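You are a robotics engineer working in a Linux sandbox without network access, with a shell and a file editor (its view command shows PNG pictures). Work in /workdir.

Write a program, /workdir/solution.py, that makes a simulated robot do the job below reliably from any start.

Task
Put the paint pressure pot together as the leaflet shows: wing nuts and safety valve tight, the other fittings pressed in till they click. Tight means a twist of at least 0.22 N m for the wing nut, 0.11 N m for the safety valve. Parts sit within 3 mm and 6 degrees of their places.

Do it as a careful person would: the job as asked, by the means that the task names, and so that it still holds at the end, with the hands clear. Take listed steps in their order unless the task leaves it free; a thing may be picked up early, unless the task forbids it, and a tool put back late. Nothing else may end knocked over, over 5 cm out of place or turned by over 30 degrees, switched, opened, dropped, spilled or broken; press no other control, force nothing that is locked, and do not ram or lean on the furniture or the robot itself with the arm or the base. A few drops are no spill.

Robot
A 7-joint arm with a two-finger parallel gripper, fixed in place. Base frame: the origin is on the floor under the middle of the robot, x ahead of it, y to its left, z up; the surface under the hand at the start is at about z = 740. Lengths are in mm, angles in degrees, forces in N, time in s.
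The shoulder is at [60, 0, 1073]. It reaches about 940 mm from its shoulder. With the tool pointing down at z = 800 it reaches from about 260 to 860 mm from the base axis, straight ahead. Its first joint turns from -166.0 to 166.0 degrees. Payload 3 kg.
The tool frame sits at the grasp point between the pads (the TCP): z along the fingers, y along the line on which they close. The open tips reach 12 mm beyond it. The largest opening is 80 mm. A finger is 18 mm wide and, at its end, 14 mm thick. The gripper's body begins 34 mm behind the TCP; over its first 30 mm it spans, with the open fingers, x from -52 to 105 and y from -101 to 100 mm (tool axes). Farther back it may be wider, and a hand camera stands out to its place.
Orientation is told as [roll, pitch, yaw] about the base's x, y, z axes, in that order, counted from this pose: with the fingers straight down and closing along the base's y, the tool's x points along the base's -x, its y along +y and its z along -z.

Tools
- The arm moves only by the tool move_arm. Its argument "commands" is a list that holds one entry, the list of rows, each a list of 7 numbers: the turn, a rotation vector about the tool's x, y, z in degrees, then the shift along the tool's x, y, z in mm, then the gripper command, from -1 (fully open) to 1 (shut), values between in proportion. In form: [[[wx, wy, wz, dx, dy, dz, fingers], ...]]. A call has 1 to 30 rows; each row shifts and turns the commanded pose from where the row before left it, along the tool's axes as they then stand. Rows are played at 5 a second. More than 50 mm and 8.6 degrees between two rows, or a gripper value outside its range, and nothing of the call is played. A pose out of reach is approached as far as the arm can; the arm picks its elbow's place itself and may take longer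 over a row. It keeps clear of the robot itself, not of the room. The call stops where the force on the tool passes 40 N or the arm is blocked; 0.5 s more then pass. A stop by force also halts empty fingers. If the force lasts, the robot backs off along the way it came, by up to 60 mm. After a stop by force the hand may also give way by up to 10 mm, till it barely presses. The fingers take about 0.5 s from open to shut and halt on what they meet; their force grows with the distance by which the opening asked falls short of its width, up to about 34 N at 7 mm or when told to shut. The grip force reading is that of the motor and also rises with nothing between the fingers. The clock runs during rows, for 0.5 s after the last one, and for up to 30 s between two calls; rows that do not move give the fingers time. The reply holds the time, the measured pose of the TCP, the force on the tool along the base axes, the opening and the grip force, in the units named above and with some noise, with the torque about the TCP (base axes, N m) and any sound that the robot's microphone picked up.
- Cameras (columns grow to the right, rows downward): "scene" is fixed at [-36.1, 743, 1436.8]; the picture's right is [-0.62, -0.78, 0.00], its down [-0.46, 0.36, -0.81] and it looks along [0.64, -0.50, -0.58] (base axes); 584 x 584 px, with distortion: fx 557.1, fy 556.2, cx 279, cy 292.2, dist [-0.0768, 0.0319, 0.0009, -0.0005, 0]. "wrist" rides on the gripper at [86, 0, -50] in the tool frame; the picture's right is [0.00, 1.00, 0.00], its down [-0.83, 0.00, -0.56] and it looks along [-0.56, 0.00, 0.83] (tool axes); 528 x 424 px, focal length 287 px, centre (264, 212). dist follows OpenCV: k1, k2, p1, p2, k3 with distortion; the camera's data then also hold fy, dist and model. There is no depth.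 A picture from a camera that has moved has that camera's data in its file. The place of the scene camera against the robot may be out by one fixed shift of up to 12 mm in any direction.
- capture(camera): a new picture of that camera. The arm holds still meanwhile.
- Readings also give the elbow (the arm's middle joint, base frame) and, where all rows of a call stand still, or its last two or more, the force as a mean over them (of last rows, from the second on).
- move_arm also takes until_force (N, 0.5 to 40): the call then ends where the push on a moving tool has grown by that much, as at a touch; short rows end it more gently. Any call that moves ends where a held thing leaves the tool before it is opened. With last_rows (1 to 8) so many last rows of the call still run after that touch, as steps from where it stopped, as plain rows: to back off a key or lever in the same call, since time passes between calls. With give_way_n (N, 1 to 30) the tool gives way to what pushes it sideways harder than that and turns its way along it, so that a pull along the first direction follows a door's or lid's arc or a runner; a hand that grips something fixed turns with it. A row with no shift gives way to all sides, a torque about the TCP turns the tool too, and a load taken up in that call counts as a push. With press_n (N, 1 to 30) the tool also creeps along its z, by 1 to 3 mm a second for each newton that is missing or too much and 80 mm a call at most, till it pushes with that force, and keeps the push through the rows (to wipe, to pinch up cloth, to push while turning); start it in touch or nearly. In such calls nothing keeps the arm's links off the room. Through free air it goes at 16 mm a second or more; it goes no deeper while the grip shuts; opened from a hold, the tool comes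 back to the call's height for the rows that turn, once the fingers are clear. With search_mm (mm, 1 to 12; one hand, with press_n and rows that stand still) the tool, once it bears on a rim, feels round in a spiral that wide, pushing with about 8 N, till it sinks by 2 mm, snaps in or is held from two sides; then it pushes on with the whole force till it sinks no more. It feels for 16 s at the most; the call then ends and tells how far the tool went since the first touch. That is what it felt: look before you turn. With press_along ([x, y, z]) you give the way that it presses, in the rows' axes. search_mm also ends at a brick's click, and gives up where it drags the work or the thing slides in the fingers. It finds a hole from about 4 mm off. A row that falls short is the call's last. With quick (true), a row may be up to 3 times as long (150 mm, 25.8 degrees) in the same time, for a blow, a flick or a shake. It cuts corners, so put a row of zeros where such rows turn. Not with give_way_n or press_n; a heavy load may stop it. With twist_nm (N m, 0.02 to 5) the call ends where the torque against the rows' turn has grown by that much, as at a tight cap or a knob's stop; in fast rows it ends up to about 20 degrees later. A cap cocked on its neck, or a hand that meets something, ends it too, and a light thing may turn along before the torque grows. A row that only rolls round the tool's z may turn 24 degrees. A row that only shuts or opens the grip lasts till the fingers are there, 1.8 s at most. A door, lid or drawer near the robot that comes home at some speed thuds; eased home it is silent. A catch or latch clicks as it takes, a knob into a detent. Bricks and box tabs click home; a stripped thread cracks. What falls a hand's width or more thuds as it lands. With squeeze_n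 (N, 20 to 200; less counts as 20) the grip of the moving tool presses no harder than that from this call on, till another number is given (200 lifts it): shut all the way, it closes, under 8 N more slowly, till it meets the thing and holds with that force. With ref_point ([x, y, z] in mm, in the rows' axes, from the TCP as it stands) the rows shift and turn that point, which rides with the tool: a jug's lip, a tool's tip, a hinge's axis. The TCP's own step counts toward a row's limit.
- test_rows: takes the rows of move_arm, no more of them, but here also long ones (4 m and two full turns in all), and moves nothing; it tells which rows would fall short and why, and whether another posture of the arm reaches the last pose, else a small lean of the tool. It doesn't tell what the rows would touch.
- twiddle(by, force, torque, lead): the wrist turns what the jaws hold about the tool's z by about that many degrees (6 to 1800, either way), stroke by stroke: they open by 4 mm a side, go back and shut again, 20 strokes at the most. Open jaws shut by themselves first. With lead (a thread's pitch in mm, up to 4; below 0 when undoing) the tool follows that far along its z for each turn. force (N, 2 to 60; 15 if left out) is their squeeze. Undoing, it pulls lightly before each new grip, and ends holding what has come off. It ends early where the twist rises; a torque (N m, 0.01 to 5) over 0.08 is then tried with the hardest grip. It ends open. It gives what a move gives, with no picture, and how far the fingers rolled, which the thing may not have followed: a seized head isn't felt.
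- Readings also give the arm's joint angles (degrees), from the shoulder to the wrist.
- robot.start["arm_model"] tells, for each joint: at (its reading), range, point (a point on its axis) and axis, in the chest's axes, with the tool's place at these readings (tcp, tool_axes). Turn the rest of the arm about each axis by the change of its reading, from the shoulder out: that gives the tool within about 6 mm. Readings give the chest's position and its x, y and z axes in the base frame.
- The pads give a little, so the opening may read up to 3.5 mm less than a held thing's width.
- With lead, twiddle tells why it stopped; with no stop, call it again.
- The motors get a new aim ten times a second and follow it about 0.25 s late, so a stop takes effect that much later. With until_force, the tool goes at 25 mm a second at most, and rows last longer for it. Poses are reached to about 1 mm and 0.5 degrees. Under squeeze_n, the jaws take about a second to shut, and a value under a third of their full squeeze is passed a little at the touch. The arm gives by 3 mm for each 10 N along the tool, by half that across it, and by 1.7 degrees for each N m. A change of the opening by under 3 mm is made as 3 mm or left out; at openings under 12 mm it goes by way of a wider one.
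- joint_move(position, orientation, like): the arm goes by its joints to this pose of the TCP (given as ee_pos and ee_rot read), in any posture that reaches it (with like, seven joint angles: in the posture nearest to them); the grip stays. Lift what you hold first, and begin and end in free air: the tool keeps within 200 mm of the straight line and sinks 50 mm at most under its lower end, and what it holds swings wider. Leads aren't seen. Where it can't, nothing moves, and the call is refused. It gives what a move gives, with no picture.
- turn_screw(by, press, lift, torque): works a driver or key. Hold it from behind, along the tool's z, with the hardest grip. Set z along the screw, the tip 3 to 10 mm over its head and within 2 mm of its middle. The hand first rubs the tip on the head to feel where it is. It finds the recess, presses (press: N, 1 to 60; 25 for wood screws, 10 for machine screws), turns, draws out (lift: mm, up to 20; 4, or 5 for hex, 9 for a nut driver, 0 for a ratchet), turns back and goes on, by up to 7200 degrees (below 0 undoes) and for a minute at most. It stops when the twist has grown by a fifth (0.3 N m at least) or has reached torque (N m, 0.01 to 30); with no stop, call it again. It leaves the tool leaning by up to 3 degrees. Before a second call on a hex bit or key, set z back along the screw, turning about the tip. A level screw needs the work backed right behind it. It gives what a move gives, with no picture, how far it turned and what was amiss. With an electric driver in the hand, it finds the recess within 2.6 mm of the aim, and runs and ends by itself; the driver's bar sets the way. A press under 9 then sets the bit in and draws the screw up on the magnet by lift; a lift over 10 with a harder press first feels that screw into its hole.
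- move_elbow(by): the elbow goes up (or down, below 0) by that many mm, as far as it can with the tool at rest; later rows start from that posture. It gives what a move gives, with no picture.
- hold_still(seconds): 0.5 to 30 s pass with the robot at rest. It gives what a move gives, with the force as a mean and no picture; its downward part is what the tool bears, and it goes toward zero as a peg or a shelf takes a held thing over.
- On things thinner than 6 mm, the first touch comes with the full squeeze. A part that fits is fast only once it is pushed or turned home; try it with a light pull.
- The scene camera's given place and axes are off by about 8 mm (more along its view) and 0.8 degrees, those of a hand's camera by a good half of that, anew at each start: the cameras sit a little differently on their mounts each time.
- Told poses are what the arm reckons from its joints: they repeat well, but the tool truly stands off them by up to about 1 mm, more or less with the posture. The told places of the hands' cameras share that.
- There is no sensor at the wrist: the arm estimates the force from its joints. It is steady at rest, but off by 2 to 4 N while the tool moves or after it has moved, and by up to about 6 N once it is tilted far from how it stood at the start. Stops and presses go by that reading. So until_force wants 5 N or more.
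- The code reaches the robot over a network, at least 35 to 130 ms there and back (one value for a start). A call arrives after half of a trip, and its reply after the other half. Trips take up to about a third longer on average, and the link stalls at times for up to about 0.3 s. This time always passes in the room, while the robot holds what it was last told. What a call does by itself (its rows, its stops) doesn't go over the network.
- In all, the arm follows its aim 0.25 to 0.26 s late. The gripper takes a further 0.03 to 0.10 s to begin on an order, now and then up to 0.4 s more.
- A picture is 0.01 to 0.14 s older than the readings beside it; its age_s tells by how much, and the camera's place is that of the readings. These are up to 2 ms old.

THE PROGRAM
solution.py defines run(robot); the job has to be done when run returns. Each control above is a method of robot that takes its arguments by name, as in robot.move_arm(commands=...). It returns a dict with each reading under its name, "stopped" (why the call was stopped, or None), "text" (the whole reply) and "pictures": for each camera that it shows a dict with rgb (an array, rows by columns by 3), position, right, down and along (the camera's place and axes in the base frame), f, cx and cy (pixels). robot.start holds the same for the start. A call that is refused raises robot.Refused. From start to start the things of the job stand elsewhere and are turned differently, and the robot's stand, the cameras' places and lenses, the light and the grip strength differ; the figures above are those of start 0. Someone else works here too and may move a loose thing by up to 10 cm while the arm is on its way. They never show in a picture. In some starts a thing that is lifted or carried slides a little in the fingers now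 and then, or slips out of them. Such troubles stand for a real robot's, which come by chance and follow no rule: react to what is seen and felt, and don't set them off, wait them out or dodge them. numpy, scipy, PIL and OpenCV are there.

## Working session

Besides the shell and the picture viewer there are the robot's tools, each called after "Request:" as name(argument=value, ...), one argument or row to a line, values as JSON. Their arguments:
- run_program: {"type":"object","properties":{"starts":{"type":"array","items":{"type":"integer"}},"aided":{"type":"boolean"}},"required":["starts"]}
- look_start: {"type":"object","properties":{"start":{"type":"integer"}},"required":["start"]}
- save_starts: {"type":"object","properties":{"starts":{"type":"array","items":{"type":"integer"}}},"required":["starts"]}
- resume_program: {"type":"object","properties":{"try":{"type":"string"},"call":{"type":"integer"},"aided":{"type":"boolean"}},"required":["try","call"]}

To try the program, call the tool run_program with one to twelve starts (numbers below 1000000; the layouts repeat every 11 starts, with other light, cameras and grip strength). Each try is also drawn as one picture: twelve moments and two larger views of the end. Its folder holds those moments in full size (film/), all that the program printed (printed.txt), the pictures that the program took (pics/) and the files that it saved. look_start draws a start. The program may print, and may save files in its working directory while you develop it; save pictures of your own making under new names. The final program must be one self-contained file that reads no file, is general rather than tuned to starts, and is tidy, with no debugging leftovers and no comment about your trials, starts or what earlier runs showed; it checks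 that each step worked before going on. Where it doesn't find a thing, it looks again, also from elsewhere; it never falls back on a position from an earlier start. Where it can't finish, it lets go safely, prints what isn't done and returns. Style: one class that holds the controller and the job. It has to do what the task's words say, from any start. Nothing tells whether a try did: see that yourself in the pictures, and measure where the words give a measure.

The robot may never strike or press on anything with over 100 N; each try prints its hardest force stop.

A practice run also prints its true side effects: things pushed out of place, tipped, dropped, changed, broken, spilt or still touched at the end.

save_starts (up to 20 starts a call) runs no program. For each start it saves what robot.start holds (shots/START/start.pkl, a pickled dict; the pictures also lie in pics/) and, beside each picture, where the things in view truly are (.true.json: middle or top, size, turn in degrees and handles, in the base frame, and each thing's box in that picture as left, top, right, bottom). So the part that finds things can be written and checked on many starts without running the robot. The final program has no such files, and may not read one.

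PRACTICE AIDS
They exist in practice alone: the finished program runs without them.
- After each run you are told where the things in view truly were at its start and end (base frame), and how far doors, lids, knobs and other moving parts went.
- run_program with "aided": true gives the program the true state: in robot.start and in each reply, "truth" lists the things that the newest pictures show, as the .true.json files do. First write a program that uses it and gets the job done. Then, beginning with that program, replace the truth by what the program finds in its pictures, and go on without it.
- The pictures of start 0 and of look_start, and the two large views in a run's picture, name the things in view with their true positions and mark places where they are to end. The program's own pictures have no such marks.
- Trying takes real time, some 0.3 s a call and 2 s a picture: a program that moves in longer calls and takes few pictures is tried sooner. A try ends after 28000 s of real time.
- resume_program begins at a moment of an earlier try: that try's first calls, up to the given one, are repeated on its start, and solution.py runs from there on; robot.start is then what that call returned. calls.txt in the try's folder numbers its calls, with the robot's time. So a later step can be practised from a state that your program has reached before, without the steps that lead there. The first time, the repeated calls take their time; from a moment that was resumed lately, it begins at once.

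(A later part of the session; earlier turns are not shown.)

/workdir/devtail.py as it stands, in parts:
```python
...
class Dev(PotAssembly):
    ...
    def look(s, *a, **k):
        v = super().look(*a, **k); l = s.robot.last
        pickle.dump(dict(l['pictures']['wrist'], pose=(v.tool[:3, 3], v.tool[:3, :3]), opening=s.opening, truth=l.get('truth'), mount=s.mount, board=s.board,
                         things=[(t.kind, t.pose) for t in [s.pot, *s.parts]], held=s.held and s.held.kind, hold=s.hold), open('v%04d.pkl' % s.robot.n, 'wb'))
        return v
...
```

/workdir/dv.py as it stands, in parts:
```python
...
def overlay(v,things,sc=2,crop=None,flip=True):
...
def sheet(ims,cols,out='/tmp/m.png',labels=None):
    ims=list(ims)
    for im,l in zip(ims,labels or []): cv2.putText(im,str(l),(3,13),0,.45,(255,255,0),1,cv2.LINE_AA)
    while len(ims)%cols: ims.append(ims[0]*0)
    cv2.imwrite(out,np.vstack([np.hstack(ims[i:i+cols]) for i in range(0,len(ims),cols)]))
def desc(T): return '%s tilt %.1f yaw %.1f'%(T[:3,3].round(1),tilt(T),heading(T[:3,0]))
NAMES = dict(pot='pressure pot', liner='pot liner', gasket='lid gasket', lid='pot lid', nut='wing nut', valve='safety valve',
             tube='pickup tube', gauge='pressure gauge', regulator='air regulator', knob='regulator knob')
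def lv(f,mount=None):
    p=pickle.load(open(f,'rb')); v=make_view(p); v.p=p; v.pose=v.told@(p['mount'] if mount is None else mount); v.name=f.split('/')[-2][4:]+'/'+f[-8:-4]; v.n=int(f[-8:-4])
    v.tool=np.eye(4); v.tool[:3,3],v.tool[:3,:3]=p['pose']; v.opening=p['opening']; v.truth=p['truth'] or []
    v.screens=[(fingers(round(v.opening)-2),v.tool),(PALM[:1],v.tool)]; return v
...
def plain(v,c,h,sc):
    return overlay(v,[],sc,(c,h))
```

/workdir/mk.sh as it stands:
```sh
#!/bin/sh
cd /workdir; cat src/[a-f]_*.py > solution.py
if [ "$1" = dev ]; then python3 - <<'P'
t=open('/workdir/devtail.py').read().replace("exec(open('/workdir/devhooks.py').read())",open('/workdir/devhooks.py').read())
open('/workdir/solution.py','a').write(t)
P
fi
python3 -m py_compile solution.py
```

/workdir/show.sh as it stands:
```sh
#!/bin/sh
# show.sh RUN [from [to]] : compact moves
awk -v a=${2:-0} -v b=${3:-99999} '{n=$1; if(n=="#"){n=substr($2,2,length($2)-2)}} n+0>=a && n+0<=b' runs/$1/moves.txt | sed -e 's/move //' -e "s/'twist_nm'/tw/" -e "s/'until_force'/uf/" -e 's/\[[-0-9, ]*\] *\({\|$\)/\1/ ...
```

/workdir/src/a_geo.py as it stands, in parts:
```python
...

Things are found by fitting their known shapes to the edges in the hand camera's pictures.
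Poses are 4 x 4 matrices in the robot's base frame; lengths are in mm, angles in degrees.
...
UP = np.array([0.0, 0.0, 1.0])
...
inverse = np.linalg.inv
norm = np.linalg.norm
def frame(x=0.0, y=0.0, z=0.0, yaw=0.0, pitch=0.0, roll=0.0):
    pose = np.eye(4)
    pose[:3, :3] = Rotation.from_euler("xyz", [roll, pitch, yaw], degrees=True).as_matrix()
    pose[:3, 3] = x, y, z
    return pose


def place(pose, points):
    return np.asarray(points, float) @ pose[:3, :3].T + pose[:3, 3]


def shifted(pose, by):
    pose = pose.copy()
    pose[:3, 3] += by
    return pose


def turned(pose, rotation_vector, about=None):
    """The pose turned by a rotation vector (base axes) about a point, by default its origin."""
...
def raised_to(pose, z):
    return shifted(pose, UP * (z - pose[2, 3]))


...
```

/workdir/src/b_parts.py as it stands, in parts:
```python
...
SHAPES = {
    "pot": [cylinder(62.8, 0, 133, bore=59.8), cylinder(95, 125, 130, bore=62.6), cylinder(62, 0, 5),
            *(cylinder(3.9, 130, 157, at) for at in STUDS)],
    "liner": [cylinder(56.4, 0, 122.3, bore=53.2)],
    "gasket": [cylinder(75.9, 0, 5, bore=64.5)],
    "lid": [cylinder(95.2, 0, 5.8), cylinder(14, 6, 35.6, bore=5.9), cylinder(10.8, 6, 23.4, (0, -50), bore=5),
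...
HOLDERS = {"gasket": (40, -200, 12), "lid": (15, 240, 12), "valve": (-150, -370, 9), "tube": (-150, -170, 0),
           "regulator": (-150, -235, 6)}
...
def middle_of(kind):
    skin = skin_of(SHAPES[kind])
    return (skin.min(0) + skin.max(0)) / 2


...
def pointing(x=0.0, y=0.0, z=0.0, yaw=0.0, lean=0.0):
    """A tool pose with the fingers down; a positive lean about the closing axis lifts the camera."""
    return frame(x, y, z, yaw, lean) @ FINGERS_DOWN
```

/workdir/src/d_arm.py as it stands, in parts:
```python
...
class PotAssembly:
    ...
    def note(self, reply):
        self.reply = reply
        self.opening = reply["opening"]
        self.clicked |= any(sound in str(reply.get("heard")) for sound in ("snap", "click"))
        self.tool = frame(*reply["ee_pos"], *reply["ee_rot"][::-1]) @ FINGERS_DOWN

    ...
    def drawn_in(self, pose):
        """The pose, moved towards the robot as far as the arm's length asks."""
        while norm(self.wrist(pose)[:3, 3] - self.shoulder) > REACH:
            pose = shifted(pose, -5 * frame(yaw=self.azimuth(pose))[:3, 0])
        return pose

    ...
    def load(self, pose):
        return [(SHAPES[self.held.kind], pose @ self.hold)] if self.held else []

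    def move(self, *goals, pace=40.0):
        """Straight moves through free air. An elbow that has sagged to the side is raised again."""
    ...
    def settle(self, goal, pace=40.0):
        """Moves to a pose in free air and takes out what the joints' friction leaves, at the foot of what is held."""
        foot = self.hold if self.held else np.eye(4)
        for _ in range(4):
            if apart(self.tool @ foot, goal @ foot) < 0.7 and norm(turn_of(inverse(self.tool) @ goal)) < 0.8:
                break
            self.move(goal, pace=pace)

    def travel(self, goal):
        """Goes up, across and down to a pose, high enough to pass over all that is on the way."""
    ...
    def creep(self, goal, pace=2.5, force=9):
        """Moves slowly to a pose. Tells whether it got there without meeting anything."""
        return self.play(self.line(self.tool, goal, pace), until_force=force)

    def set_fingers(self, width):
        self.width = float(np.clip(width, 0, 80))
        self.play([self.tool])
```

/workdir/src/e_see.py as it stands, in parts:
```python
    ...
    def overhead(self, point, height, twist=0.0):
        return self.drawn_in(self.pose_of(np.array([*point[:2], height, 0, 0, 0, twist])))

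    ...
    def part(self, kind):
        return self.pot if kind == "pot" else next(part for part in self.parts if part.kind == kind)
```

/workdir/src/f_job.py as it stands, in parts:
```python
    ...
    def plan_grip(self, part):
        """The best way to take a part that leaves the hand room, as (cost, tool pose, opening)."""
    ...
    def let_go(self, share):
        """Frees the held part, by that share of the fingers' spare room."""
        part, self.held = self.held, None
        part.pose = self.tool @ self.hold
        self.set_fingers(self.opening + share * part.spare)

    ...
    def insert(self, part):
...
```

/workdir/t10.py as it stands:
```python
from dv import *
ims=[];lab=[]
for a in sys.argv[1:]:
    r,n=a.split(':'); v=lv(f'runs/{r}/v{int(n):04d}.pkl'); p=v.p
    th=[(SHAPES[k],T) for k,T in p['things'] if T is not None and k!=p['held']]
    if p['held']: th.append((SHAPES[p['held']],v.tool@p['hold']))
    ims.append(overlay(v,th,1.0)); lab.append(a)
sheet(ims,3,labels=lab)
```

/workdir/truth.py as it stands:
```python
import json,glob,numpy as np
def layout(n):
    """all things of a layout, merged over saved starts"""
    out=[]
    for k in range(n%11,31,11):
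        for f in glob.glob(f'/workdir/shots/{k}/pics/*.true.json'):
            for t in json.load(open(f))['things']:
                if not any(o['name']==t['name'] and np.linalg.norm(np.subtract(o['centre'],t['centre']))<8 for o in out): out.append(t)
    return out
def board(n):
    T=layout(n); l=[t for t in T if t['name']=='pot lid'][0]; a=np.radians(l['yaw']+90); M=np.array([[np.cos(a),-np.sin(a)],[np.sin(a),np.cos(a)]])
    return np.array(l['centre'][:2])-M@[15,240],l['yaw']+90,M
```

```bash
cd /workdir; python3 t10.py 028_start32:544 028_start32:550 028_start32:552 028_start41:40 028_start41:46 028_start41:48; python3 t12.py 028_start32 | tail -8; grep '^553' runs/028_start32/moves.txt | cut -c150-600; python3 - <<'E'
import pickle
for n in (544,550,552,557):
    p=pickle.load(open(f'/workdir/runs/028_start32/v{n:04d}.pkl','rb'))
    print(n,[(t['centre'],t['tilt'],t['yaw']) for t in p['truth'] if t['name']=='air regulator'],p['pose'][0])
E
```

```text
start32/0479 valve 0.60/0.77 d0.1 a0.6 | 0.60/0.77 d0.2 a0.6 | 0.55/0.78 d1.4 a2.0 | 0.60/0.77 d0.2 a0.8 [-0.5 -1.4  0.8]
start32/0505 tube 0.48/0.65 d2.8 a1.2 | 0.47/0.64 d3.5 a1.8 | 0.38/0.74 d8.2 a3.8 | 0.37/0.74 d9.7 a6.3 [-1.2 -1.6 -0.8]
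start32/0507 tube 0.70/0.86 d2.4 a1.0 | 0.70/0.86 d2.4 a1.0 | 0.44/0.97 d10.0 a4.2 | 0.70/0.86 d5.4 a2.4 [-0.7 -1.4 -0.9]
start32/0510 tube 0.76/0.86 d0.9 a0.4 | 0.76/0.86 d0.9 a0.4 | 0.66/0.86 d7.7 a3.7 | 0.75/0.86 d2.9 a1.5 [-1.  -1.2 -0.4]
start32/0529 gauge 0.58/0.91 d2.4 a0.3 | 0.57/0.90 d2.6 a0.3 | 0.56/0.90 d3.0 a0.3 | 0.39/0.91 d9.1 a13.4 [ 1.8 -0.1 -0.6]
start32/0531 gauge 0.73/0.90 d1.6 a0.9 | 0.73/0.90 d1.6 a0.9 | 0.72/0.90 d1.5 a0.9 | 0.62/0.91 d0.5 a0.4 [ 0.  -0.5 -0.5]
start32/0550 regulator 0.19/0.63 d2.2 a0.6 | 0.19/0.93 d9.7 a25.0 | 0.20/0.63 d2.5 a0.7 | 0.17/0.93 d9.6 a10.2 [ 0.7  2.1 -1.6]
start32/0552 regulator 0.16/0.63 d1.0 a1.4 | 0.19/0.92 d11.3 a26.8 | 0.18/0.91 d14.3 a30.8 | 0.19/0.63 d8.3 a14.1 [ 0.1  1.8 -1.2]
14, -4, 39, -70] {'stopped': 'stopped in row 4: the held thing left the tool; the commanded pose is now the measured one', 'stopped in row 4': 'the held thing left the tool; the commanded pose is now the measured one'}
544 [([656.0, -140.0, 789.0], 0, -90.0)] [ 653.60905684 -140.35040303  852.66312746]
550 [([656.0, -141.0, 809.0], 0, -90.0)] [ 655.31809719 -140.97027002  811.69998708]
552 [([656.0, -141.0, 849.0], 0, -90.0)] [ 655.16480167 -140.65800458  851.87339127]
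557 [([230.0, -169.0, 18.0], 90, 89.0)] [ 635.54655818 -297.10111475  998.99953555]
```

View /tmp/m.png

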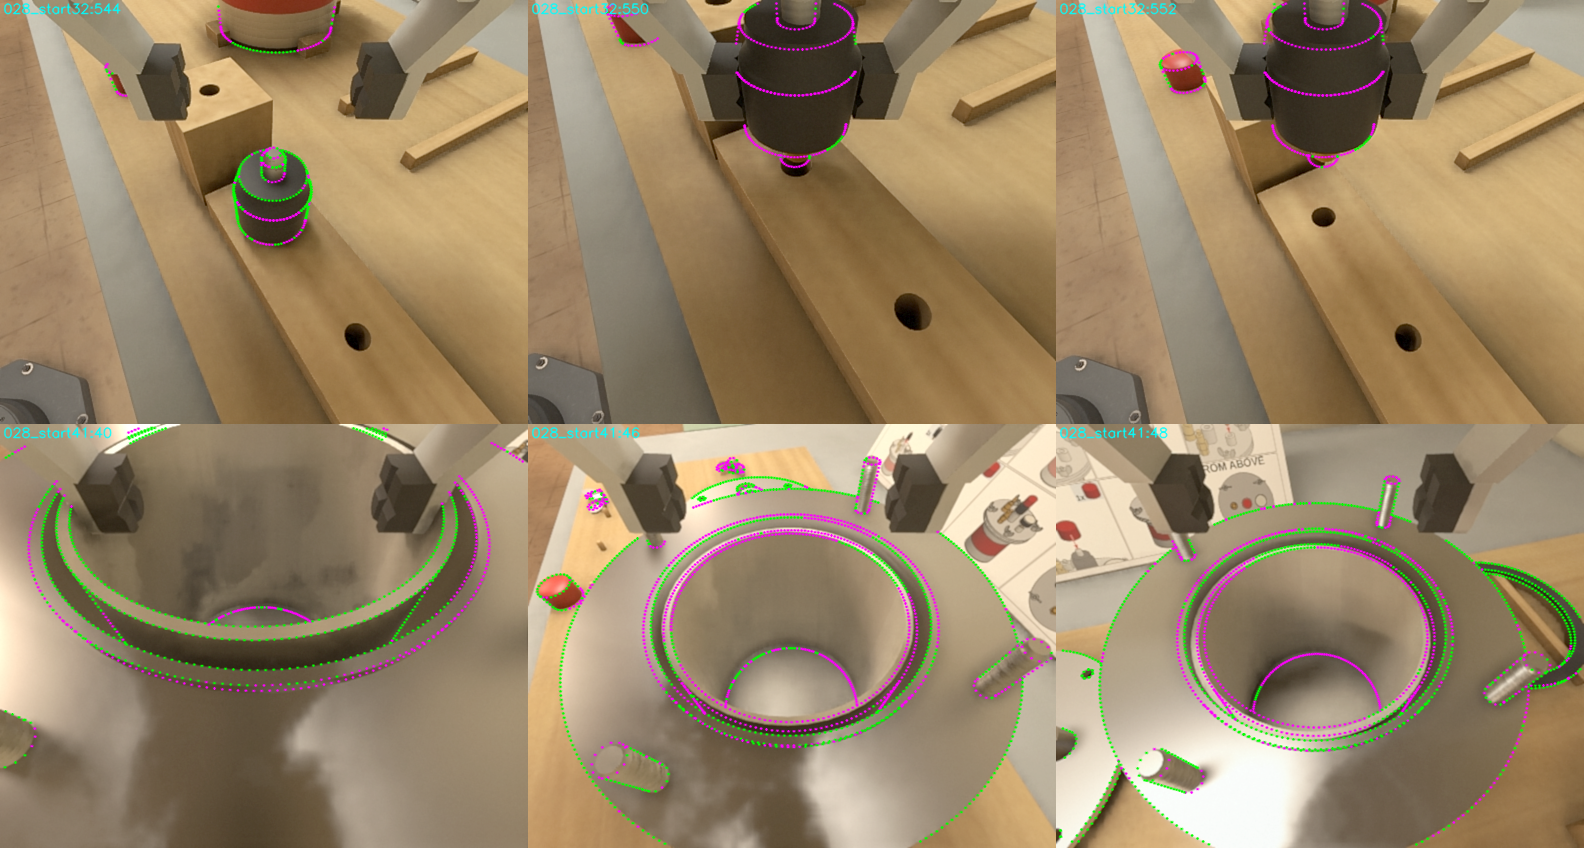

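```bash
cd /workdir; cp devhooks.py devhooks0.py; cat >> devhooks.py <<'E'
import sys; sys.path.insert(0, '/workdir')
import truth as TR
def truepose(kind, t):
    R = frame(yaw=t['yaw'] + (0 if kind == 'nut' else 90), roll=t['tilt'] if kind == 'nut' else 0)
    return shifted(R, np.array(t['centre']) - R[:3, :3] @ middle_of(kind))
def from_truth(s):
    n = min(range(11), key=lambda n: norm(np.subtract(pickle.load(open(f'/workdir/shots/{n}/start.pkl', 'rb'))['ee_pos'], s.reply['ee_pos'])))
    c, yaw, _ = TR.board(n); s.board = s.pot.pose = frame(*c, 752, yaw); T = TR.layout(n); nuts = [t for t in T if t['name'] == 'wing nut']
    for p in s.parts:
        if p.kind in HOLDERS: p.pose = s.board @ frame(*HOLDERS[p.kind])
        else:
            L = [nuts.pop()] if p.kind == 'nut' and nuts else [t for t in T if t['name'] == NAMES[p.kind] and p.kind != 'nut']
            p.pose = truepose(p.kind, L[0]) if L else None
    return n
def dev_run(s):
    n = from_truth(s); rng = np.random.default_rng(int(s.robot.start['pictures']['scene']['rgb'].sum()))
    s.plan_seat = lambda *a: s.tool
    s.move(s.overhead(s.board[:3, 3], 1090))
    for kind, xy in (('liner', (0, -330)), ('valve', (-60, -330)), ('tube', (-90, -100)), ('gauge', (-70, -280)), ('regulator', (-80, -200)), ('knob', (-110, 100))):
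        p = s.part(kind)
        try:
            _, tool, s.width = s.plan_grip(p); s.travel(shifted(tool, UP * 25)); s.creep(tool, pace=5); s.set_fingers(p.shut); s.held, s.hold = p, inverse(s.tool) @ p.pose
            s.move(shifted(s.tool, UP * 75))
            goal = turned(shifted(s.tool, (*(place(s.board, (*xy, 0)) - s.tool[:3, 3])[:2], 0)), np.append(rng.normal(0, 5, 2), 0))
            s.move(s.drawn_in(goal)); at = place(inverse(s.board), (s.tool @ s.hold)[:3, 3]); s.let_go(1); p.pose = None
            s.move(s.overhead(s.tool[:3, 3], 1090, 0)); s.robot.hold_still(seconds=2); s.look()
            T = s.robot.truth; s.robot.capture(camera='scene'); t = [t for t in T + s.robot.truth if t['name'] == NAMES[kind]]
            print(kind, at.round(), '->', t and (place(inverse(s.board), t[0]['centre']).round(), t[0]['tilt']))
        except Exception as e: print(kind, repr(e)); s.held = None
    s.surveys = 0
    for y in (-390, -130, 130):
        s.move(s.drawn_in(raised_to(s.board @ pointing(-170, y), 1000))); s.look()
Dev.dev_run = dev_run
E
./mk.sh dev; cp devhooks.py devhooks_drop.py; cp devhooks0.py devhooks.py
cat > t13.py <<'E'
from dv import *
v=lv('runs/028_start32/v0552.pkl'); w=lv('runs/023_start0/v0489.pkl'); u=lv('runs/028_start32/v0544.pkl')
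ims=[]
for x in (v,w):
    T=x.tool@x.p['hold']; c=place(T,(0,0,32)); ims+= [plain(x,c,230,2.4), overlay(x,[(SHAPES['regulator'],T)],2.4,(c,230))]
sheet(ims,4)
print(v.p['mount'][:3,3],w.p['mount'][:3,3])
E
python3 t13.py
```

```text
[2.12 0.95 1.64] [ 4.35 -2.04 -4.1 ]
```

View /tmp/m.png

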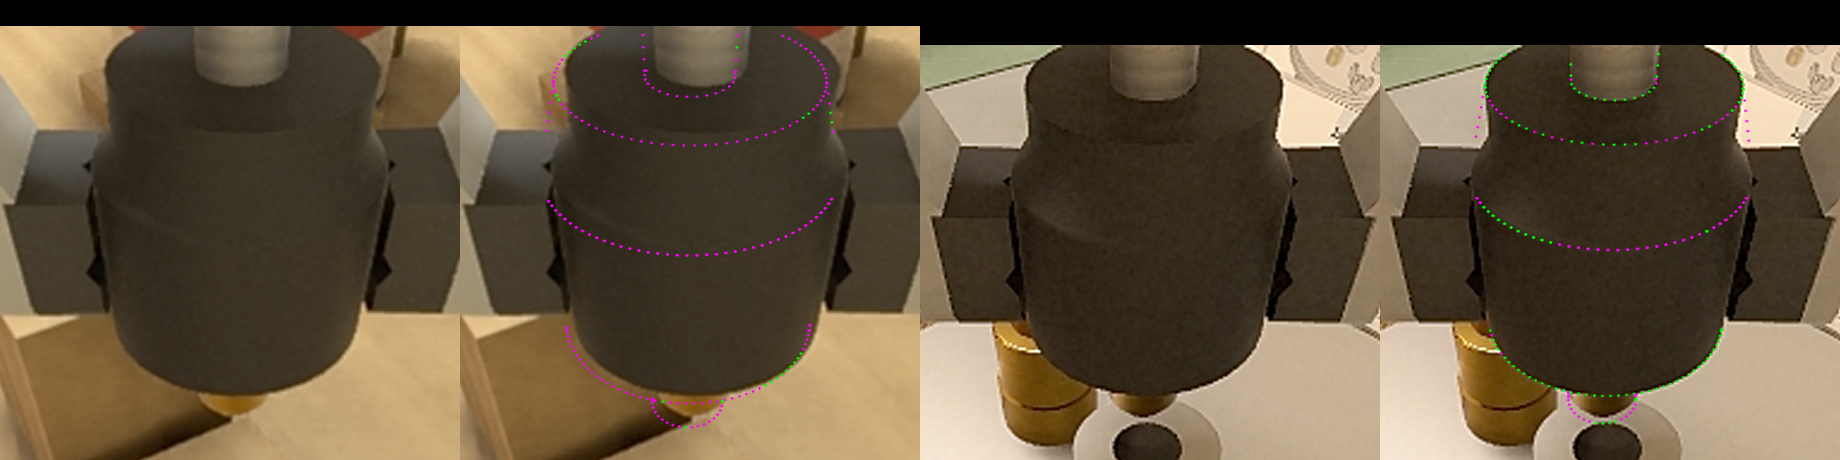

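Request:
run_program(
  starts=[0,3,6,7],
  aided=true,
)

```text
start 0: the program ran to its end; ended at 89 s after 56 calls; force stops 1, the hardest at 40 N; side effects: pp knob is still touched; picture: runs/029_start0/film.png
truly, at the start (base frame, mm): pot liner middle [776.0, -227.0, 813.0], turned 46.0 degrees; lid gasket middle [746.0, -55.0, 766.0], turned -90.0 degrees; pot lid middle [721.0, 385.0, 782.0], turned -90.0 degrees; wing nut middle [496.0, 532.0, 760.0], turned -108.0 degrees; wing nut middle [507.0, 453.0, 760.0], turned -92.0 degrees; wing nut middle [572.0, 449.0, 760.0], turned 73.0 degrees; wing nut middle [483.0, 608.0, 748.0], turned 17.0 degrees; pickup tube middle [556.0, -25.0, 837.0], turned -90.0 degrees; air regulator middle [556.0, -90.0, 789.0], turned -90.0 degrees; regulator knob middle [635.0, -45.0, 763.0], turned 84.0 degrees; pressure gauge middle [493.0, -212.0, 773.0], turned -177.0 degrees; safety valve middle [556.0, -225.0, 785.0], turned -90.0 degrees; pressure pot middle [706.0, 145.0, 831.0], turned -90.0 degrees
truly, at the end (base frame, mm): pot liner middle [714.0, -190.0, 813.0], turned 45.0 degrees; lid gasket middle [746.0, -55.0, 766.0], turned -90.0 degrees; pot lid middle [721.0, 385.0, 782.0], turned -90.0 degrees; wing nut middle [497.0, 535.0, 760.0], turned -108.0 degrees; wing nut middle [507.0, 455.0, 760.0], turned -92.0 degrees; wing nut middle [573.0, 451.0, 760.0], turned 73.0 degrees; wing nut middle [483.0, 608.0, 748.0], turned 17.0 degrees; pickup tube middle [688.0, 53.0, 761.0], turned 102.0 degrees; air regulator middle [602.0, -56.0, 770.0], turned -10.0 degrees; regulator knob middle [542.0, 274.0, 994.0], turned 52.0 degrees; pressure gauge middle [493.0, -353.0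, 761.0], turned -31.0 degrees; safety valve middle [647.0, -186.0, 776.0], turned -90.0 degrees; pressure pot middle [704.0, 146.0, 831.0], turned -92.0 degrees; paint pot board middle [671.0, 145.0, 776.0], turned -90.0 degrees
liner [   2. -335.   75.] -> (array([   2., -336.,   61.]), 0)
valve [ -59. -332.   84.] -> (array([ -59., -331.,   24.]), 0)
tube [-110. -110.   77.] -> (array([-18., -92.,   9.]), 87)
gauge RuntimeError('the gauge slipped out of the fingers')
regulator [ -80. -205.   81.] -> (array([-104., -201.,   18.]), 90)
knob RuntimeError('the arm was stopped: stopped in row 6: the force on the tool passed its limit at 40 N (the readings are from after the stop); the commanded pose is now the measured one')

start 3: the program ran to its end; ended at 106 s after 67 calls; force stops 0; side effects: none; picture: runs/029_start3/film.png
truly, at the start (base frame, mm): pot liner middle [783.0, -254.0, 813.0], turned 149.0 degrees; lid gasket middle [746.0, -55.0, 766.0], turned -90.0 degrees; pot lid middle [721.0, 385.0, 782.0], turned -90.0 degrees; wing nut middle [538.0, 501.0, 760.0], turned -105.0 degrees; wing nut middle [595.0, 537.0, 760.0], turned 95.0 degrees; wing nut middle [575.0, 414.0, 760.0], turned 118.0 degrees; wing nut middle [500.0, 251.0, 760.0], turned 16.0 degrees; pickup tube middle [556.0, -25.0, 837.0], turned -90.0 degrees; air regulator middle [556.0, -90.0, 789.0], turned -90.0 degrees; regulator knob middle [565.0, 357.0, 763.0], turned -62.0 degrees; pressure gauge middle [483.0, -171.0, 761.0], turned -109.0 degrees; safety valve middle [556.0, -225.0, 785.0], turned -90.0 degrees; pressure pot middle [706.0, 145.0, 831.0], turned -90.0 degrees; paint pot board middle [671.0, 145.0, 776.0], turned -90.0 degrees
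truly, at the end (base frame, mm): pot liner middle [707.0, -180.0, 813.0], turned 147.0 degrees; lid gasket middle [746.0, -54.0, 766.0], turned -90.0 degrees; pot lid middle [721.0, 385.0, 782.0], turned -90.0 degrees; wing nut middle [539.0, 503.0, 760.0], turned -105.0 degrees; wing nut middle [595.0, 539.0, 760.0], turned 95.0 degrees; wing nut middle [576.0, 412.0, 760.0], turned 118.0 degrees; wing nut middle [502.0, 251.0, 760.0], turned 16.0 degrees; pickup tube middle [682.0, 45.0, 761.0], turned -90.0 degrees; air regulator middle [628.0, -59.0, 783.0], turned -90.0 degrees; regulator knob middle [596.0, 243.0, 763.0], turned -61.0 degrees; pressure gauge middle [635.0, -134.0, 773.0], turned -109.0 degrees; safety valve middle [605.0, -181.0, 763.0], turned -114.0 degrees; pressure pot middle [706.0, 145.0, 831.0], turned -90.0 degrees; paint pot board middle [671.0, 145.0, 776.0], turned -90.0 degrees
liner [   0. -328.   74.] -> (array([   0., -327.,   61.]), 0)
valve [ -62. -333.   83.] -> (array([-101., -326.,   11.]), 90)
tube [-121. -100.   78.] -> (array([ -24., -100.,    9.]), 87)
gauge [ -71. -279.   63.] -> (array([ -71., -279.,   21.]), 0)
regulator [ -78. -204.   83.] -> (array([ -78., -204.,   31.]), 0)
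knob [-110.   99.   76.] -> (array([-110.,   98.,   11.]), 0)

start 6: the program ran to its end; ended at 89 s after 56 calls; force stops 1, the hardest at 40 N; side effects: pp knob is still touched; picture: runs/029_start6/film.png
truly, at the start (base frame, mm): pot liner middle [782.0, -279.0, 813.0], turned -11.0 degrees; lid gasket middle [746.0, -105.0, 766.0], turned -90.0 degrees; pot lid middle [721.0, 335.0, 782.0], turned -90.0 degrees; wing nut middle [600.0, 478.0, 760.0], turned 160.0 degrees; wing nut middle [528.0, 516.0, 760.0], turned -10.0 degrees; wing nut middle [536.0, 345.0, 763.0], turned 0.0 degrees; wing nut middle [492.0, 249.0, 760.0], turned 179.0 degrees; pickup tube middle [556.0, -75.0, 837.0], turned -90.0 degrees; air regulator middle [556.0, -140.0, 789.0], turned -90.0 degrees; regulator knob middle [503.0, 175.0, 763.0], turned -88.0 degrees; pressure gauge middle [538.0, 16.0, 773.0], turned 91.0 degrees; safety valve middle [556.0, -275.0, 785.0], turned -90.0 degrees; pressure pot middle [706.0, 95.0, 831.0], turned -90.0 degrees; paint pot board middle [671.0, 95.0, 776.0], turned -90.0 degrees
truly, at the end (base frame, mm): pot liner middle [712.0, -267.0, 813.0], turned -11.0 degrees; lid gasket middle [746.0, -105.0, 766.0], turned -90.0 degrees; pot lid middle [721.0, 335.0, 782.0], turned -90.0 degrees; wing nut middle [602.0, 478.0, 760.0], turned 160.0 degrees; wing nut middle [531.0, 516.0, 760.0], turned -10.0 degrees; wing nut middle [536.0, 345.0, 763.0], turned 0.0 degrees; wing nut middle [495.0, 249.0, 760.0], turned 179.0 degrees; pickup tube middle [546.0, 40.0, 761.0], turned 34.0 degrees; air regulator middle [627.0, -103.0, 783.0], turned -90.0 degrees; regulator knob middle [537.0, 225.0, 992.0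], turned -120.0 degrees; pressure gauge middle [635.0, -186.0, 773.0], turned 91.0 degrees; safety valve middle [647.0, -235.0, 776.0], turned -90.0 degrees; pressure pot middle [706.0, 95.0, 831.0], turned -90.0 degrees; paint pot board middle [671.0, 95.0, 776.0], turned -90.0 degrees
liner RuntimeError('the liner slipped out of the fingers')
valve [ -60. -330.   84.] -> (array([ -59., -330.,   24.]), 0)
tube [ -89. -108.   75.] -> (array([-160.,  -55.,    9.]), 87)
gauge [ -71. -280.   75.] -> (array([ -71., -281.,   21.]), 0)
regulator [ -80. -199.   81.] -> (array([ -79., -198.,   31.]), 0)
knob RuntimeError('the arm was stopped: stopped in row 3: the force on the tool passed its limit at 40 N (the readings are from after the stop); the commanded pose is now the measured one')

start 7: the program ran to its end; ended at 99 s after 61 calls; force stops 0; side effects: none; picture: runs/029_start7/film.png
truly, at the start (base frame, mm): pot liner middle [760.0, -343.0, 813.0], turned 28.0 degrees; lid gasket middle [696.0, -105.0, 766.0], turned -90.0 degrees; pot lid middle [671.0, 335.0, 782.0], turned -90.0 degrees; wing nut middle [464.0, 465.0, 760.0], turned -76.0 degrees; wing nut middle [578.0, 503.0, 760.0], turned -94.0 degrees; wing nut middle [539.0, 481.0, 760.0], turned 99.0 degrees; wing nut middle [432.0, 54.0, 749.0], turned 103.0 degrees; pickup tube middle [506.0, -75.0, 837.0], turned -90.0 degrees; air regulator middle [506.0, -140.0, 789.0], turned -90.0 degrees; regulator knob middle [522.0, 243.0, 763.0], turned -98.0 degrees; pressure gauge middle [572.0, -79.0, 773.0], turned -167.0 degrees; safety valve middle [506.0, -275.0, 785.0], turned -90.0 degrees
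truly, at the end (base frame, mm): pot liner middle [726.0, -279.0, 813.0], turned 25.0 degrees; lid gasket middle [696.0, -105.0, 766.0], turned -90.0 degrees; pot lid middle [671.0, 335.0, 782.0], turned -90.0 degrees; wing nut middle [465.0, 463.0, 760.0], turned -76.0 degrees; wing nut middle [578.0, 505.0, 760.0], turned -94.0 degrees; wing nut middle [539.0, 478.0, 760.0], turned 99.0 degrees; wing nut middle [140.0, 100.0, 54.0], turned -109.0 degrees; pickup tube middle [499.0, 16.0, 761.0], turned 73.0 degrees; regulator knob middle [549.0, 196.0, 763.0], turned -98.0 degrees; pressure pot middle [656.0, 95.0, 831.0], turned -90.0 degrees; paint pot board middle [621.0, 95.0, 776.0], turned -90.0 degrees
liner RuntimeError('the liner slipped out of the fingers')
valve [ -63. -326.   84.] -> (array([ -31., -337.,   11.]), 90)
tube [ -67. -107.   76.] -> (array([-157.,  -79.,    9.]), 87)
gauge [ -72. -279.   74.] -> (array([ -72., -278.,   21.]), 0)
regulator [ -78. -199.   81.] -> (array([ -79., -199.,   31.]), 0)
knob [-108.  101.   76.] -> (array([-107.,  101.,   11.]), 0)
```

```bash
cd /workdir; for r in 029_start6 029_start7; do ./show.sh $r 2 7 | grep -v '^#' | cut -c1-175; done; ./show.sh 029_start0 28 36 | grep -v '^#'| cut -c1-175; echo; grep -h 'pick liner' runs/02[4-8]*/log.txt | cut -c1-50; for r in 029_start0 029_start3; do ./show.sh $r 4 5 | grep -v '^#' | cut -c1-175; done; sed -n '/STATE liner/,/STATE gasket/p' runs/028_start32/log.txt | cut -c1-150 | head -24
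```

```text
2 17  t 6.5 [784.7, -277.9, 898.6] [0.1, -0.2, -10.7] F [1.1, 0.3, -0.4] T [0.03, -0.11, -0.01] op 54.0 0.1 
3 5 {uf: 9} t 8.0 [782.6, -278.8, 874.7] [-0.2, 0.0, -11.1] F [1.3, -0.5, -0.1] T [0.12, 0.0, 0.03] op 54.0 0.2 
4 1  t 9.0 [782.5, -278.8, 874.6] [-0.2, 0.0, -11.1] F [1.4, -0.5, -0.1] T [0.11, 0.0, 0.03] op 80.0 0.1 
5 3  t 10.2 [782.6, -279.2, 950.0] [-0.2, 0.0, -11.1] F [0.1, 0.1, 1.4] T [0.0, -0.14, 0.08] op 80.0 0.2 
6 12  t 13.4 [555.3, -274.8, 812.1] [0.1, 0.1, 0.2] F [1.5, -0.9, 0.2] T [0.16, 0.01, 0.02] op 42.0 0.2 
7 6 {uf: 9} t 15.2 [556.9, -274.9, 786.0] [0.1, 0.1, 0.1] F [1.4, -1.8, 1.3] T [0.2, 0.07, 0.07] op 42.0 0.0 
2 18  t 7.8 [760.5, -342.9, 900.3] [-0.2, 0.0, -17.0] F [0.0, 0.1, 0.4] T [-0.09, 0.1, -0.02] op 53.9 0.0 
3 6 {uf: 9} t 9.7 [761.1, -343.2, 886.2] [0.1, -0.4, -17.0] F [0.2, -0.4, 0.5] T [-0.02, 0.07, 0.03] op 53.9 0.0 {'row 6: the force on the tool changed by as much as was asked
4 1  t 10.7 [760.3, -343.1, 886.4] [-0.2, -0.1, -17.0] F [0.8, -0.3, 2.6] T [-0.16, 0.1, 0.06] op 79.8 0.0 
5 3  t 11.8 [760.5, -342.9, 961.3] [-0.1, 0.0, -16.9] F [0.4, -0.4, -0.5] T [-0.08, 0.09, -0.11] op 80.1 0.1 
6 13  t 15.3 [506.0, -274.7, 810.8] [-0.1, 0.1, 0.2] F [0.8, 0.0, 0.7] T [-0.04, 0.1, -0.1] op 42.0 0.1 
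7 5 {uf: 9} t 16.9 [506.1, -275.7, 786.4] [0.2, -0.1, -0.3] F [-0.4, -0.4, 0.6] T [-0.15, 0.0, 0.05] op 42.0 0.1 
28 4  t 43.4 [616.0, 44.5, 1090.4] [-0.1, 0.0, 4.6] F [0.1, -0.7, -1.1] T [-0.05, 0.08, -0.09] op 40.7 0.2 
29 hold  {'seconds': 2} t 46.0 [616.1, 44.8, 1090.0] [-0.1, 0.0, 4.6] F [-0.4, -1.0, -1.5] T [0.0, 0.05, -0.01] op 40.7 0.0 
30 capture 
31 capture 
32 17  t 50.5 [493.0, -211.6, 812.5] [0.1, 0.2, -11.9] F [0.2, -0.9, -0.5] T [0.11, 0.09, 0.09] op 60.8 0.1 
33 5 {uf: 9} t 52.1 [493.9, -212.0, 787.6] [-0.1, -0.3, -11.9] F [0.4, -1.4, -0.8] T [0.2, 0.26, 0.06] op 60.8 0.2 
34 1  t 53.3 [493.9, -212.0, 787.7] [-0.1, -0.3, -11.9] F [0.3, -1.3, -0.8] T [0.19, 0.23, 0.05] op 0.0 25.4 
35 3  t 54.5 [493.1, -212.7, 862.7] [-0.1, -0.3, -11.9] F [-0.1, -0.6, -1.6] T [0.06, 0.19, -0.11] op 0.0 24.9 
36 14  t 58.5 [556.4, -89.3, 818.3] [0.2, 0.1, 59.7] F [0.0, -1.1, -0.2] T [0.1, 0.01, 0.17] op 56.0 0.1 

[31] pick liner op 77.7 hold [ 17.5  -0.  121.2] [
[34] pick liner op 78.4 hold [ -0.1  -0.  122.3] [
[32] pick liner op 77.5 hold [ 15.9   0.  120.6] [
[33] pick liner op 78.3 hold [ -0.8  -0.  121.6] [
4 1  t 9.5 [775.5, -227.7, 873.2] [-0.2, 0.4, 1.0] F [0.0, -0.9, -1.8] T [0.09, 0.04, 0.15] op 77.8 0.0 
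5 3  t 10.7 [775.3, -227.7, 947.5] [-0.1, 0.4, 1.0] F [-0.1, -1.4, -1.6] T [0.21, 0.15, -0.17] op 77.7 0.1 
4 1  t 9.1 [783.2, -253.7, 873.3] [-0.1, -0.1, -15.9] F [0.9, 0.6, 0.2] T [0.05, -0.07, 0.03] op 78.4 0.1 
5 3  t 10.3 [783.4, -254.1, 948.0] [-0.1, -0.2, -15.9] F [-0.7, -0.5, -1.4] T [-0.01, -0.23, -0.02] op 78.4 0.1 
[48] STATE liner t 115.6 cpu 52
[48] plan_grip gasket 2 [ 827.4 -174.1  776.6    0.    -0.     0.    -2.2] 31.0
[50] refit gasket 0.89 [ 845.8 -106.1  764.1] t0.0 y0.0
[50] locate gasket True [ 845.8 -106.1  764.1] t0.0 y0.0 ERR [-0.2 -1.1  0.6] (true t0 y-90.0)
[50] plan_grip gasket 1 [ 827.6 -173.9  777.1   -0.    -0.     0.    -2.2] 31.0
[56] pick gasket op 9.0 hold [ 0.3 70.2 12.3] [0.0, -0.0, -1.0]
[57] look_at_hold 0.63 [-2.9 68.8  8.2] [-3.4 -0.8  0. ] ERR [-1.  -1.   2.5] (true t1 y-94.0)
[57] TROUBLE in bring the gasket can't be fitted as it is held
[59] look_at_hold 0.73 [-3.7 67.9  8.6] [-1.9 -1.9  0. ] ERR [-0.2 -2.2  2.6] (true t1 y-94.0)
[59] TROUBLE in bring the gasket can't be fitted as it is held
[61] look_at_hold 0.81 [-3.4 68.4 11.1] [-1.2  0.2  0. ] ERR [ 0.  -1.4  0.2] (true t1 y-94.0)
[63] look_at_hold 0.85 [-3.2 68.4 11. ] [-1.2  0.3  0. ] ERR [-0.4 -1.7  0.4] (true t0 y-93.0)
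[63] look_at_pot [805.5  93.5 752. ] t0.0 y-0.0 ERR [-0.5 -1.5 -0.5] (true t0 y-90.0)
[64] bring [-0.1 -0.   7.7] t0.2 y0.4
[65] lower [-0.1 -0.1  2.2] t0.3 y0.3 [1.1, -1.4, 2.1]
[67] set_aside
[67] plan_grip gasket 1 [ 827.8 -174.1  779.3   -0.    -0.     0.    -1.9] 31.0
[69] refit gasket 0.89 [ 845.9 -106.   763.8] t0.1 y0.3
[69] locate gasket True [ 845.9 -106.   763.8] t0.1 y0.3 ERR [-1.  -1.   0.3] (true t0 y-94.0)
[69] plan_grip gasket 1 [ 828.1 -173.9  776.8   -0.    -0.     0.    -2. ] 31.0
[76] pick gasket op 9.0 hold [-0.4 70.2 12.6] [-0.0, 0.0, -1.0]
[77] look_at_hold 0.83 [ 0.4 68.4 10.6] [-1.5  0.3  0. ] ERR [-0.3 -0.9  0.7] (true t1 y-94.0)
[79] look_at_hold 0.74 [ 0.6 68.3 14.3] [ 0.4  0.4 -0. ] ERR [-0.7 -1.3  0.1] (true t2 y-54.0)
[79] look_at_pot [805.4  94.  752. ] t0.0 y-0.0 ERR [-0.6 -1.  -0.5] (true t0 y-90.0)
```

```bash
cd /workdir; for ab in "250 258" "264 272" "364 372"; do ./show.sh 028_start32 $ab | grep -v 'hunt\|refit\|capture' | sed -e 's/ T \[[^]]*\]//' | cut -c1-140 | tail -7; echo; done; n=$(grep 'feel_twist 1.11' runs/028_start32/log.txt | sed 's/^\[\([0-9]*\).*/\1/'); ./show.sh 028_start32 $((n-6)) $n | grep -v '^#' | cut -c1-150; python3 t10.py 028_start32:251 028_start32:266 028_start32:365 2>&1 | tail -1; ls runs/028_start32/v02[56]*.pkl runs/028_start32/v03[67]*.pkl | xargs -n1 basename | tr '\n' ' '
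```

```text
253 2  t 531.1 [654.4, 211.1, 804.7] [-0.3, -0.2, -80.6] F [-0.4, -1.7, 1.9] op 55.0 0.0 
254 3  t 532.4 [655.4, 211.1, 782.3] [0.2, -0.1, -80.6] F [-1.9, -0.6, 1.8] op 55.0 0.1 
255 8 {uf: 9} t 534.6 [656.0, 211.3, 765.2] [0.1, 0.4, -80.6] F [-1.2, -1.3, 3.4] op 55.0 0.0 
256 5 {uf: 5} t 536.3 [655.6, 211.2, 764.5] [0.1, 0.1, -80.6] F [-0.4, -0.9, 3.3] op 55.0 0.1 {'row 5: the force on the tool changed by as m
257 1  t 538.0 [655.7, 211.3, 764.9] [0.1, 0.1, -80.6] F [0.3, -0.8, 2.5] op 0.0 21.9 
258 1  t 539.0 [655.8, 211.3, 764.9] [0.1, 0.1, -80.6] F [0.4, -0.9, 2.5] op 53.6 0.0 
# [258] TROUBLE in pick the fingers missed the nut

267 3  t 565.9 [666.5, 398.9, 783.1] [0.0, -0.2, 104.5] F [-0.4, -0.3, 0.6] op 53.6 0.0 
268 2  t 567.0 [667.4, 399.4, 783.2] [-0.1, 0.3, 104.0] F [0.4, -0.2, 1.5] op 53.6 0.1 
269 8 {uf: 9} t 569.2 [667.3, 399.4, 764.5] [0.1, -0.2, 104.5] F [-0.4, 0.3, 2.9] op 53.6 0.1 
270 4 {uf: 5} t 570.8 [667.8, 399.6, 764.4] [0.0, -0.2, 104.5] F [-0.5, -0.2, 3.0] op 53.6 0.1 {'row 4: the force on the tool changed by as 
271 1  t 572.0 [668.0, 399.6, 764.5] [0.0, -0.2, 104.5] F [0.0, -0.8, 3.0] op 0.0 20.0 
272 1  t 573.2 [667.5, 399.2, 764.3] [0.0, -0.2, 104.5] F [-0.1, -0.4, 1.3] op 54.1 0.1 
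# [272] TROUBLE in pick the fingers missed the nut

367 2  t 808.2 [706.9, 337.2, 804.8] [-0.3, 0.2, -178.6] F [-1.1, -1.4, 1.3] op 54.5 0.1 
368 3  t 809.4 [707.5, 336.8, 782.9] [0.3, 0.0, -178.6] F [-0.5, -1.8, 2.0] op 54.5 0.0 
369 8 {uf: 9} t 811.6 [706.7, 337.0, 764.7] [-0.2, -0.2, -178.6] F [0.5, -1.2, 0.9] op 54.5 0.0 
370 4 {uf: 5} t 813.0 [706.6, 336.9, 764.5] [-0.1, -0.2, -178.7] F [-1.1, -1.7, 2.5] op 54.5 0.1 {'row 4: the force on the tool changed by a
371 1  t 814.5 [706.5, 336.7, 764.5] [0.1, 0.3, -178.5] F [-1.3, -1.2, 0.3] op 3.5 27.8 
372 1  t 815.7 [706.6, 336.6, 764.7] [0.1, 0.4, -178.5] F [-0.9, -0.5, 1.2] op 54.3 0.1 
# [372] TROUBLE in pick the fingers missed the nut

427 1  t 961.1 [747.7, 151.3, 943.8] [-0.2, -0.3, -166.5] F [-0.6, -1.6, 1.9] T [0.19, 0.07, -0.06] op 52.4 0.1 
428 5  t 962.8 [748.0, 153.1, 913.5] [0.3, -0.1, -166.5] F [-2.1, -2.3, 1.5] T [0.27, -0.02, 0.1] op 52.4 0.0 
429 2  t 963.8 [747.5, 151.5, 913.5] [0.2, 0.4, -166.0] F [-1.5, -3.4, 3.1] T [0.33, 0.04, -0.02] op 52.4 0.0 
430 2  t 964.8 [747.4, 151.6, 913.5] [0.2, 0.4, -166.0] F [-1.3, -3.3, 3.1] T [0.33, 0.03, -0.01] op 52.4 0.1 
431 30 {tw: 0.55} t 968.1 [746.5, 153.6, 913.5] [-0.5, 0.0, 148.1] F [-0.2, -0.5, 2.1] T [0.12, 0.18, 0.41] op 21.9 15.1 {'row 13: the torque grew by 
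432 2  t 969.1 [746.5, 153.7, 913.5] [-0.6, -0.1, 145.4] F [1.8, -2.4, 0.2] T [0.14, 0.16, 1.06] op 22.3 18.2 
433 1  t 970.1 [746.5, 153.6, 913.5] [-0.6, -0.1, 143.3] F [0.0, -2.3, -0.4] T [0.27, 0.03, -0.05] op 52.4 0.0 
FileNotFoundError: [Errno 2] No such file or directory: 'runs/028_start32/v0251.pkl'
v0250.pkl v0252.pkl v0261.pkl v0263.pkl v0265.pkl v0364.pkl v0366.pkl v0375.pkl v0377.pkl v0379.pkl 
```

```bash
cd /workdir; cp devhooks_drop.py devhooks.py; cat >> devhooks.py <<'E'
def seen(s, p):
    s.look(); c = place(p.pose, middle_of(p.kind)); L = [t for t in s.robot.truth if t['name'] == NAMES[p.kind]]
    t = min(L, key=lambda t: norm(t['centre'] - c)); p.pose = truepose(p.kind, t); return t
def dev_run(s):
    n = from_truth(s); s.plan_seat = lambda *a: s.tool
    s.move(s.overhead(s.board[:3, 3], 1090))
    p = s.part('liner'); out = []
    for _ in range(2):
        _, tool, s.width = s.plan_grip(p); s.travel(s.drawn_in(shifted(tool, UP * 60))); seen(s, p)
    for d in (0, 2, 4, 6, 8):
        s.settle(tool @ frame(z=d), pace=10); s.set_fingers(80); out.append((round(s.tool[2, 3], 1), s.opening)); s.set_fingers(60)
    print('liner', out)
    res = {}
    for i, p in enumerate(s.parts[3:7]):
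        if p.pose is None: continue
        for k in range(6):
            m = ('slow', 'slow14', 'fast')[k % 3 if k > 2 else k % 2]
            try:
                c, tool, s.width = s.plan_grip(p); s.travel(shifted(tool, UP * 50)); t = seen(s, p)
                c, tool, s.width = s.plan_grip(p)
                if abs(t['tilt'] - 90) > 6 or c > 70: break
                if m == 'slow14': tool = tool @ frame(x=-4)
                s.move(shifted(tool, UP * 12)); s.creep(tool); s.creep(shifted(tool, -UP * 4), pace=1, force=5)
                if m == 'fast': s.set_fingers(0)
                else: s.note(s.robot.move_arm(commands=[[[0, 0, 0, 0, 0, 0, 1 - w / 40] for w in (51, 48, 45, 42, 39, 36, 33, 30)]])); s.width = 30
                a = s.opening; s.look(); s.set_fingers(0) if a > 33 else 0; s.move(shifted(s.tool, UP * 8)); b = s.opening; s.move(shifted(s.tool, -UP * 7)); s.set_fingers(54); s.move(shifted(s.tool, UP * 30))
                res.setdefault(m, []).append((i, a, b))
            except Exception as e: print(repr(e)[:80]); break
    for m in res: print(m, *('%d:%.1f/%.1f' % r for r in res[m]))
Dev.dev_run = dev_run
E
./mk.sh dev; cp devhooks.py devhooks_pinch.py; cp devhooks0.py devhooks.py
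```

```text
(no output)
```

Request:
run_program(
  starts=[32,3],
  aided=true,
)

```text
start 32: the program ran to its end; ended at 71 s after 33 calls; force stops 0; side effects: none; picture: runs/030_start32/film.png
truly, at the start (base frame, mm): pot liner middle [816.0, -305.0, 813.0], turned -109.0 degrees; lid gasket middle [846.0, -105.0, 766.0], turned -90.0 degrees; pot lid middle [821.0, 335.0, 782.0], turned -90.0 degrees; wing nut middle [665.0, 397.0, 760.0], turned 174.0 degrees; wing nut middle [704.0, 457.0, 760.0], turned -3.0 degrees; wing nut middle [635.0, 507.0, 760.0], turned 128.0 degrees; wing nut middle [652.0, 207.0, 760.0], turned 170.0 degrees; pickup tube middle [656.0, -75.0, 837.0], turned -90.0 degrees; air regulator middle [656.0, -140.0, 789.0], turned -90.0 degrees; regulator knob middle [631.0, 61.0, 763.0], turned -24.0 degrees; pressure gauge middle [654.0, -331.0, 773.0], turned -60.0 degrees; safety valve middle [656.0, -275.0, 785.0], turned -90.0 degrees; pressure pot middle [806.0, 95.0, 831.0], turned -90.0 degrees; paint pot board middle [771.0, 95.0, 776.0], turned -90.0 degrees
truly, at the end (base frame, mm): pot liner middle [816.0, -305.0, 813.0], turned -108.0 degrees; lid gasket middle [846.0, -105.0, 766.0], turned -90.0 degrees; pot lid middle [821.0, 335.0, 782.0], turned -90.0 degrees; wing nut middle [667.0, 397.0, 760.0], turned 174.0 degrees; wing nut middle [707.0, 457.0, 760.0], turned -3.0 degrees; wing nut middle [636.0, 505.0, 760.0], turned 128.0 degrees; wing nut middle [655.0, 207.0, 760.0], turned 170.0 degrees; pickup tube middle [656.0, -75.0, 837.0], turned -90.0 degrees; air regulator middle [656.0, -140.0, 789.0], turned -90.0 degrees; regulator knob middle [631.0, 61.0, 763.0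], turned -24.0 degrees; pressure gauge middle [654.0, -331.0, 773.0], turned -61.0 degrees; safety valve middle [656.0, -275.0, 785.0], turned -90.0 degrees
liner [(np.float64(874.1), 78.2), (np.float64(872.2), 78.2), (np.float64(870.1), 78.2), (np.float64(868.8), 75.0), (np.float64(867.2), 73.6)]

start 3: the program ran to its end; ended at 293 s after 249 calls; force stops 1, the hardest at 40 N; side effects: pp nut0 is still touched; picture: runs/030_start3/film.png
truly, at the start (base frame, mm): pot liner middle [783.0, -254.0, 813.0], turned 149.0 degrees; lid gasket middle [746.0, -55.0, 766.0], turned -90.0 degrees; pot lid middle [721.0, 385.0, 782.0], turned -90.0 degrees; wing nut middle [538.0, 501.0, 760.0], turned -105.0 degrees; wing nut middle [595.0, 537.0, 760.0], turned 95.0 degrees; wing nut middle [575.0, 414.0, 760.0], turned 118.0 degrees; wing nut middle [500.0, 251.0, 760.0], turned 16.0 degrees; pickup tube middle [556.0, -25.0, 837.0], turned -90.0 degrees; air regulator middle [556.0, -90.0, 789.0], turned -90.0 degrees; regulator knob middle [565.0, 357.0, 763.0], turned -62.0 degrees; pressure gauge middle [483.0, -171.0, 761.0], turned -109.0 degrees; safety valve middle [556.0, -225.0, 785.0], turned -90.0 degrees; pressure pot middle [706.0, 145.0, 831.0], turned -90.0 degrees; paint pot board middle [671.0, 145.0, 776.0], turned -90.0 degrees
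truly, at the end (base frame, mm): pot liner middle [783.0, -254.0, 813.0], turned 149.0 degrees; lid gasket middle [746.0, -55.0, 766.0], turned -90.0 degrees; pot lid middle [721.0, 385.0, 782.0], turned -90.0 degrees; wing nut middle [539.0, 504.0, 760.0], turned -106.0 degrees; wing nut middle [595.0, 538.0, 760.0], turned 96.0 degrees; wing nut middle [576.0, 414.0, 760.0], turned 118.0 degrees; paint pot board middle [671.0, 145.0, 776.0], turned -90.0 degrees; pressure pot middle [706.0, 145.0, 831.0], turned -90.0 degrees
liner [(np.float64(874.1), 78.4), (np.float64(871.8), 78.4), (np.float64(869.6), 78.4), (np.float64(868.5), 78.4), (np.float64(866.0), 73.3)]
RuntimeError('the arm was stopped: stopped in row 2: the force on the tool passe
slow 0:39.2/39.2 0:40.0/40.0 0:39.2/39.2 1:39.2/39.2 1:39.2/39.2 1:39.2/39.2 2:39.2/39.2 2:39.6/39.6 2:39.2/39.2
slow14 0:39.6/39.6 0:39.6/39.6 1:39.2/39.2 1:39.6/39.6 2:39.6/39.6 2:39.2/39.2
fast 0:39.2/39.2 1:39.2/39.2 2:39.6/39.6
```

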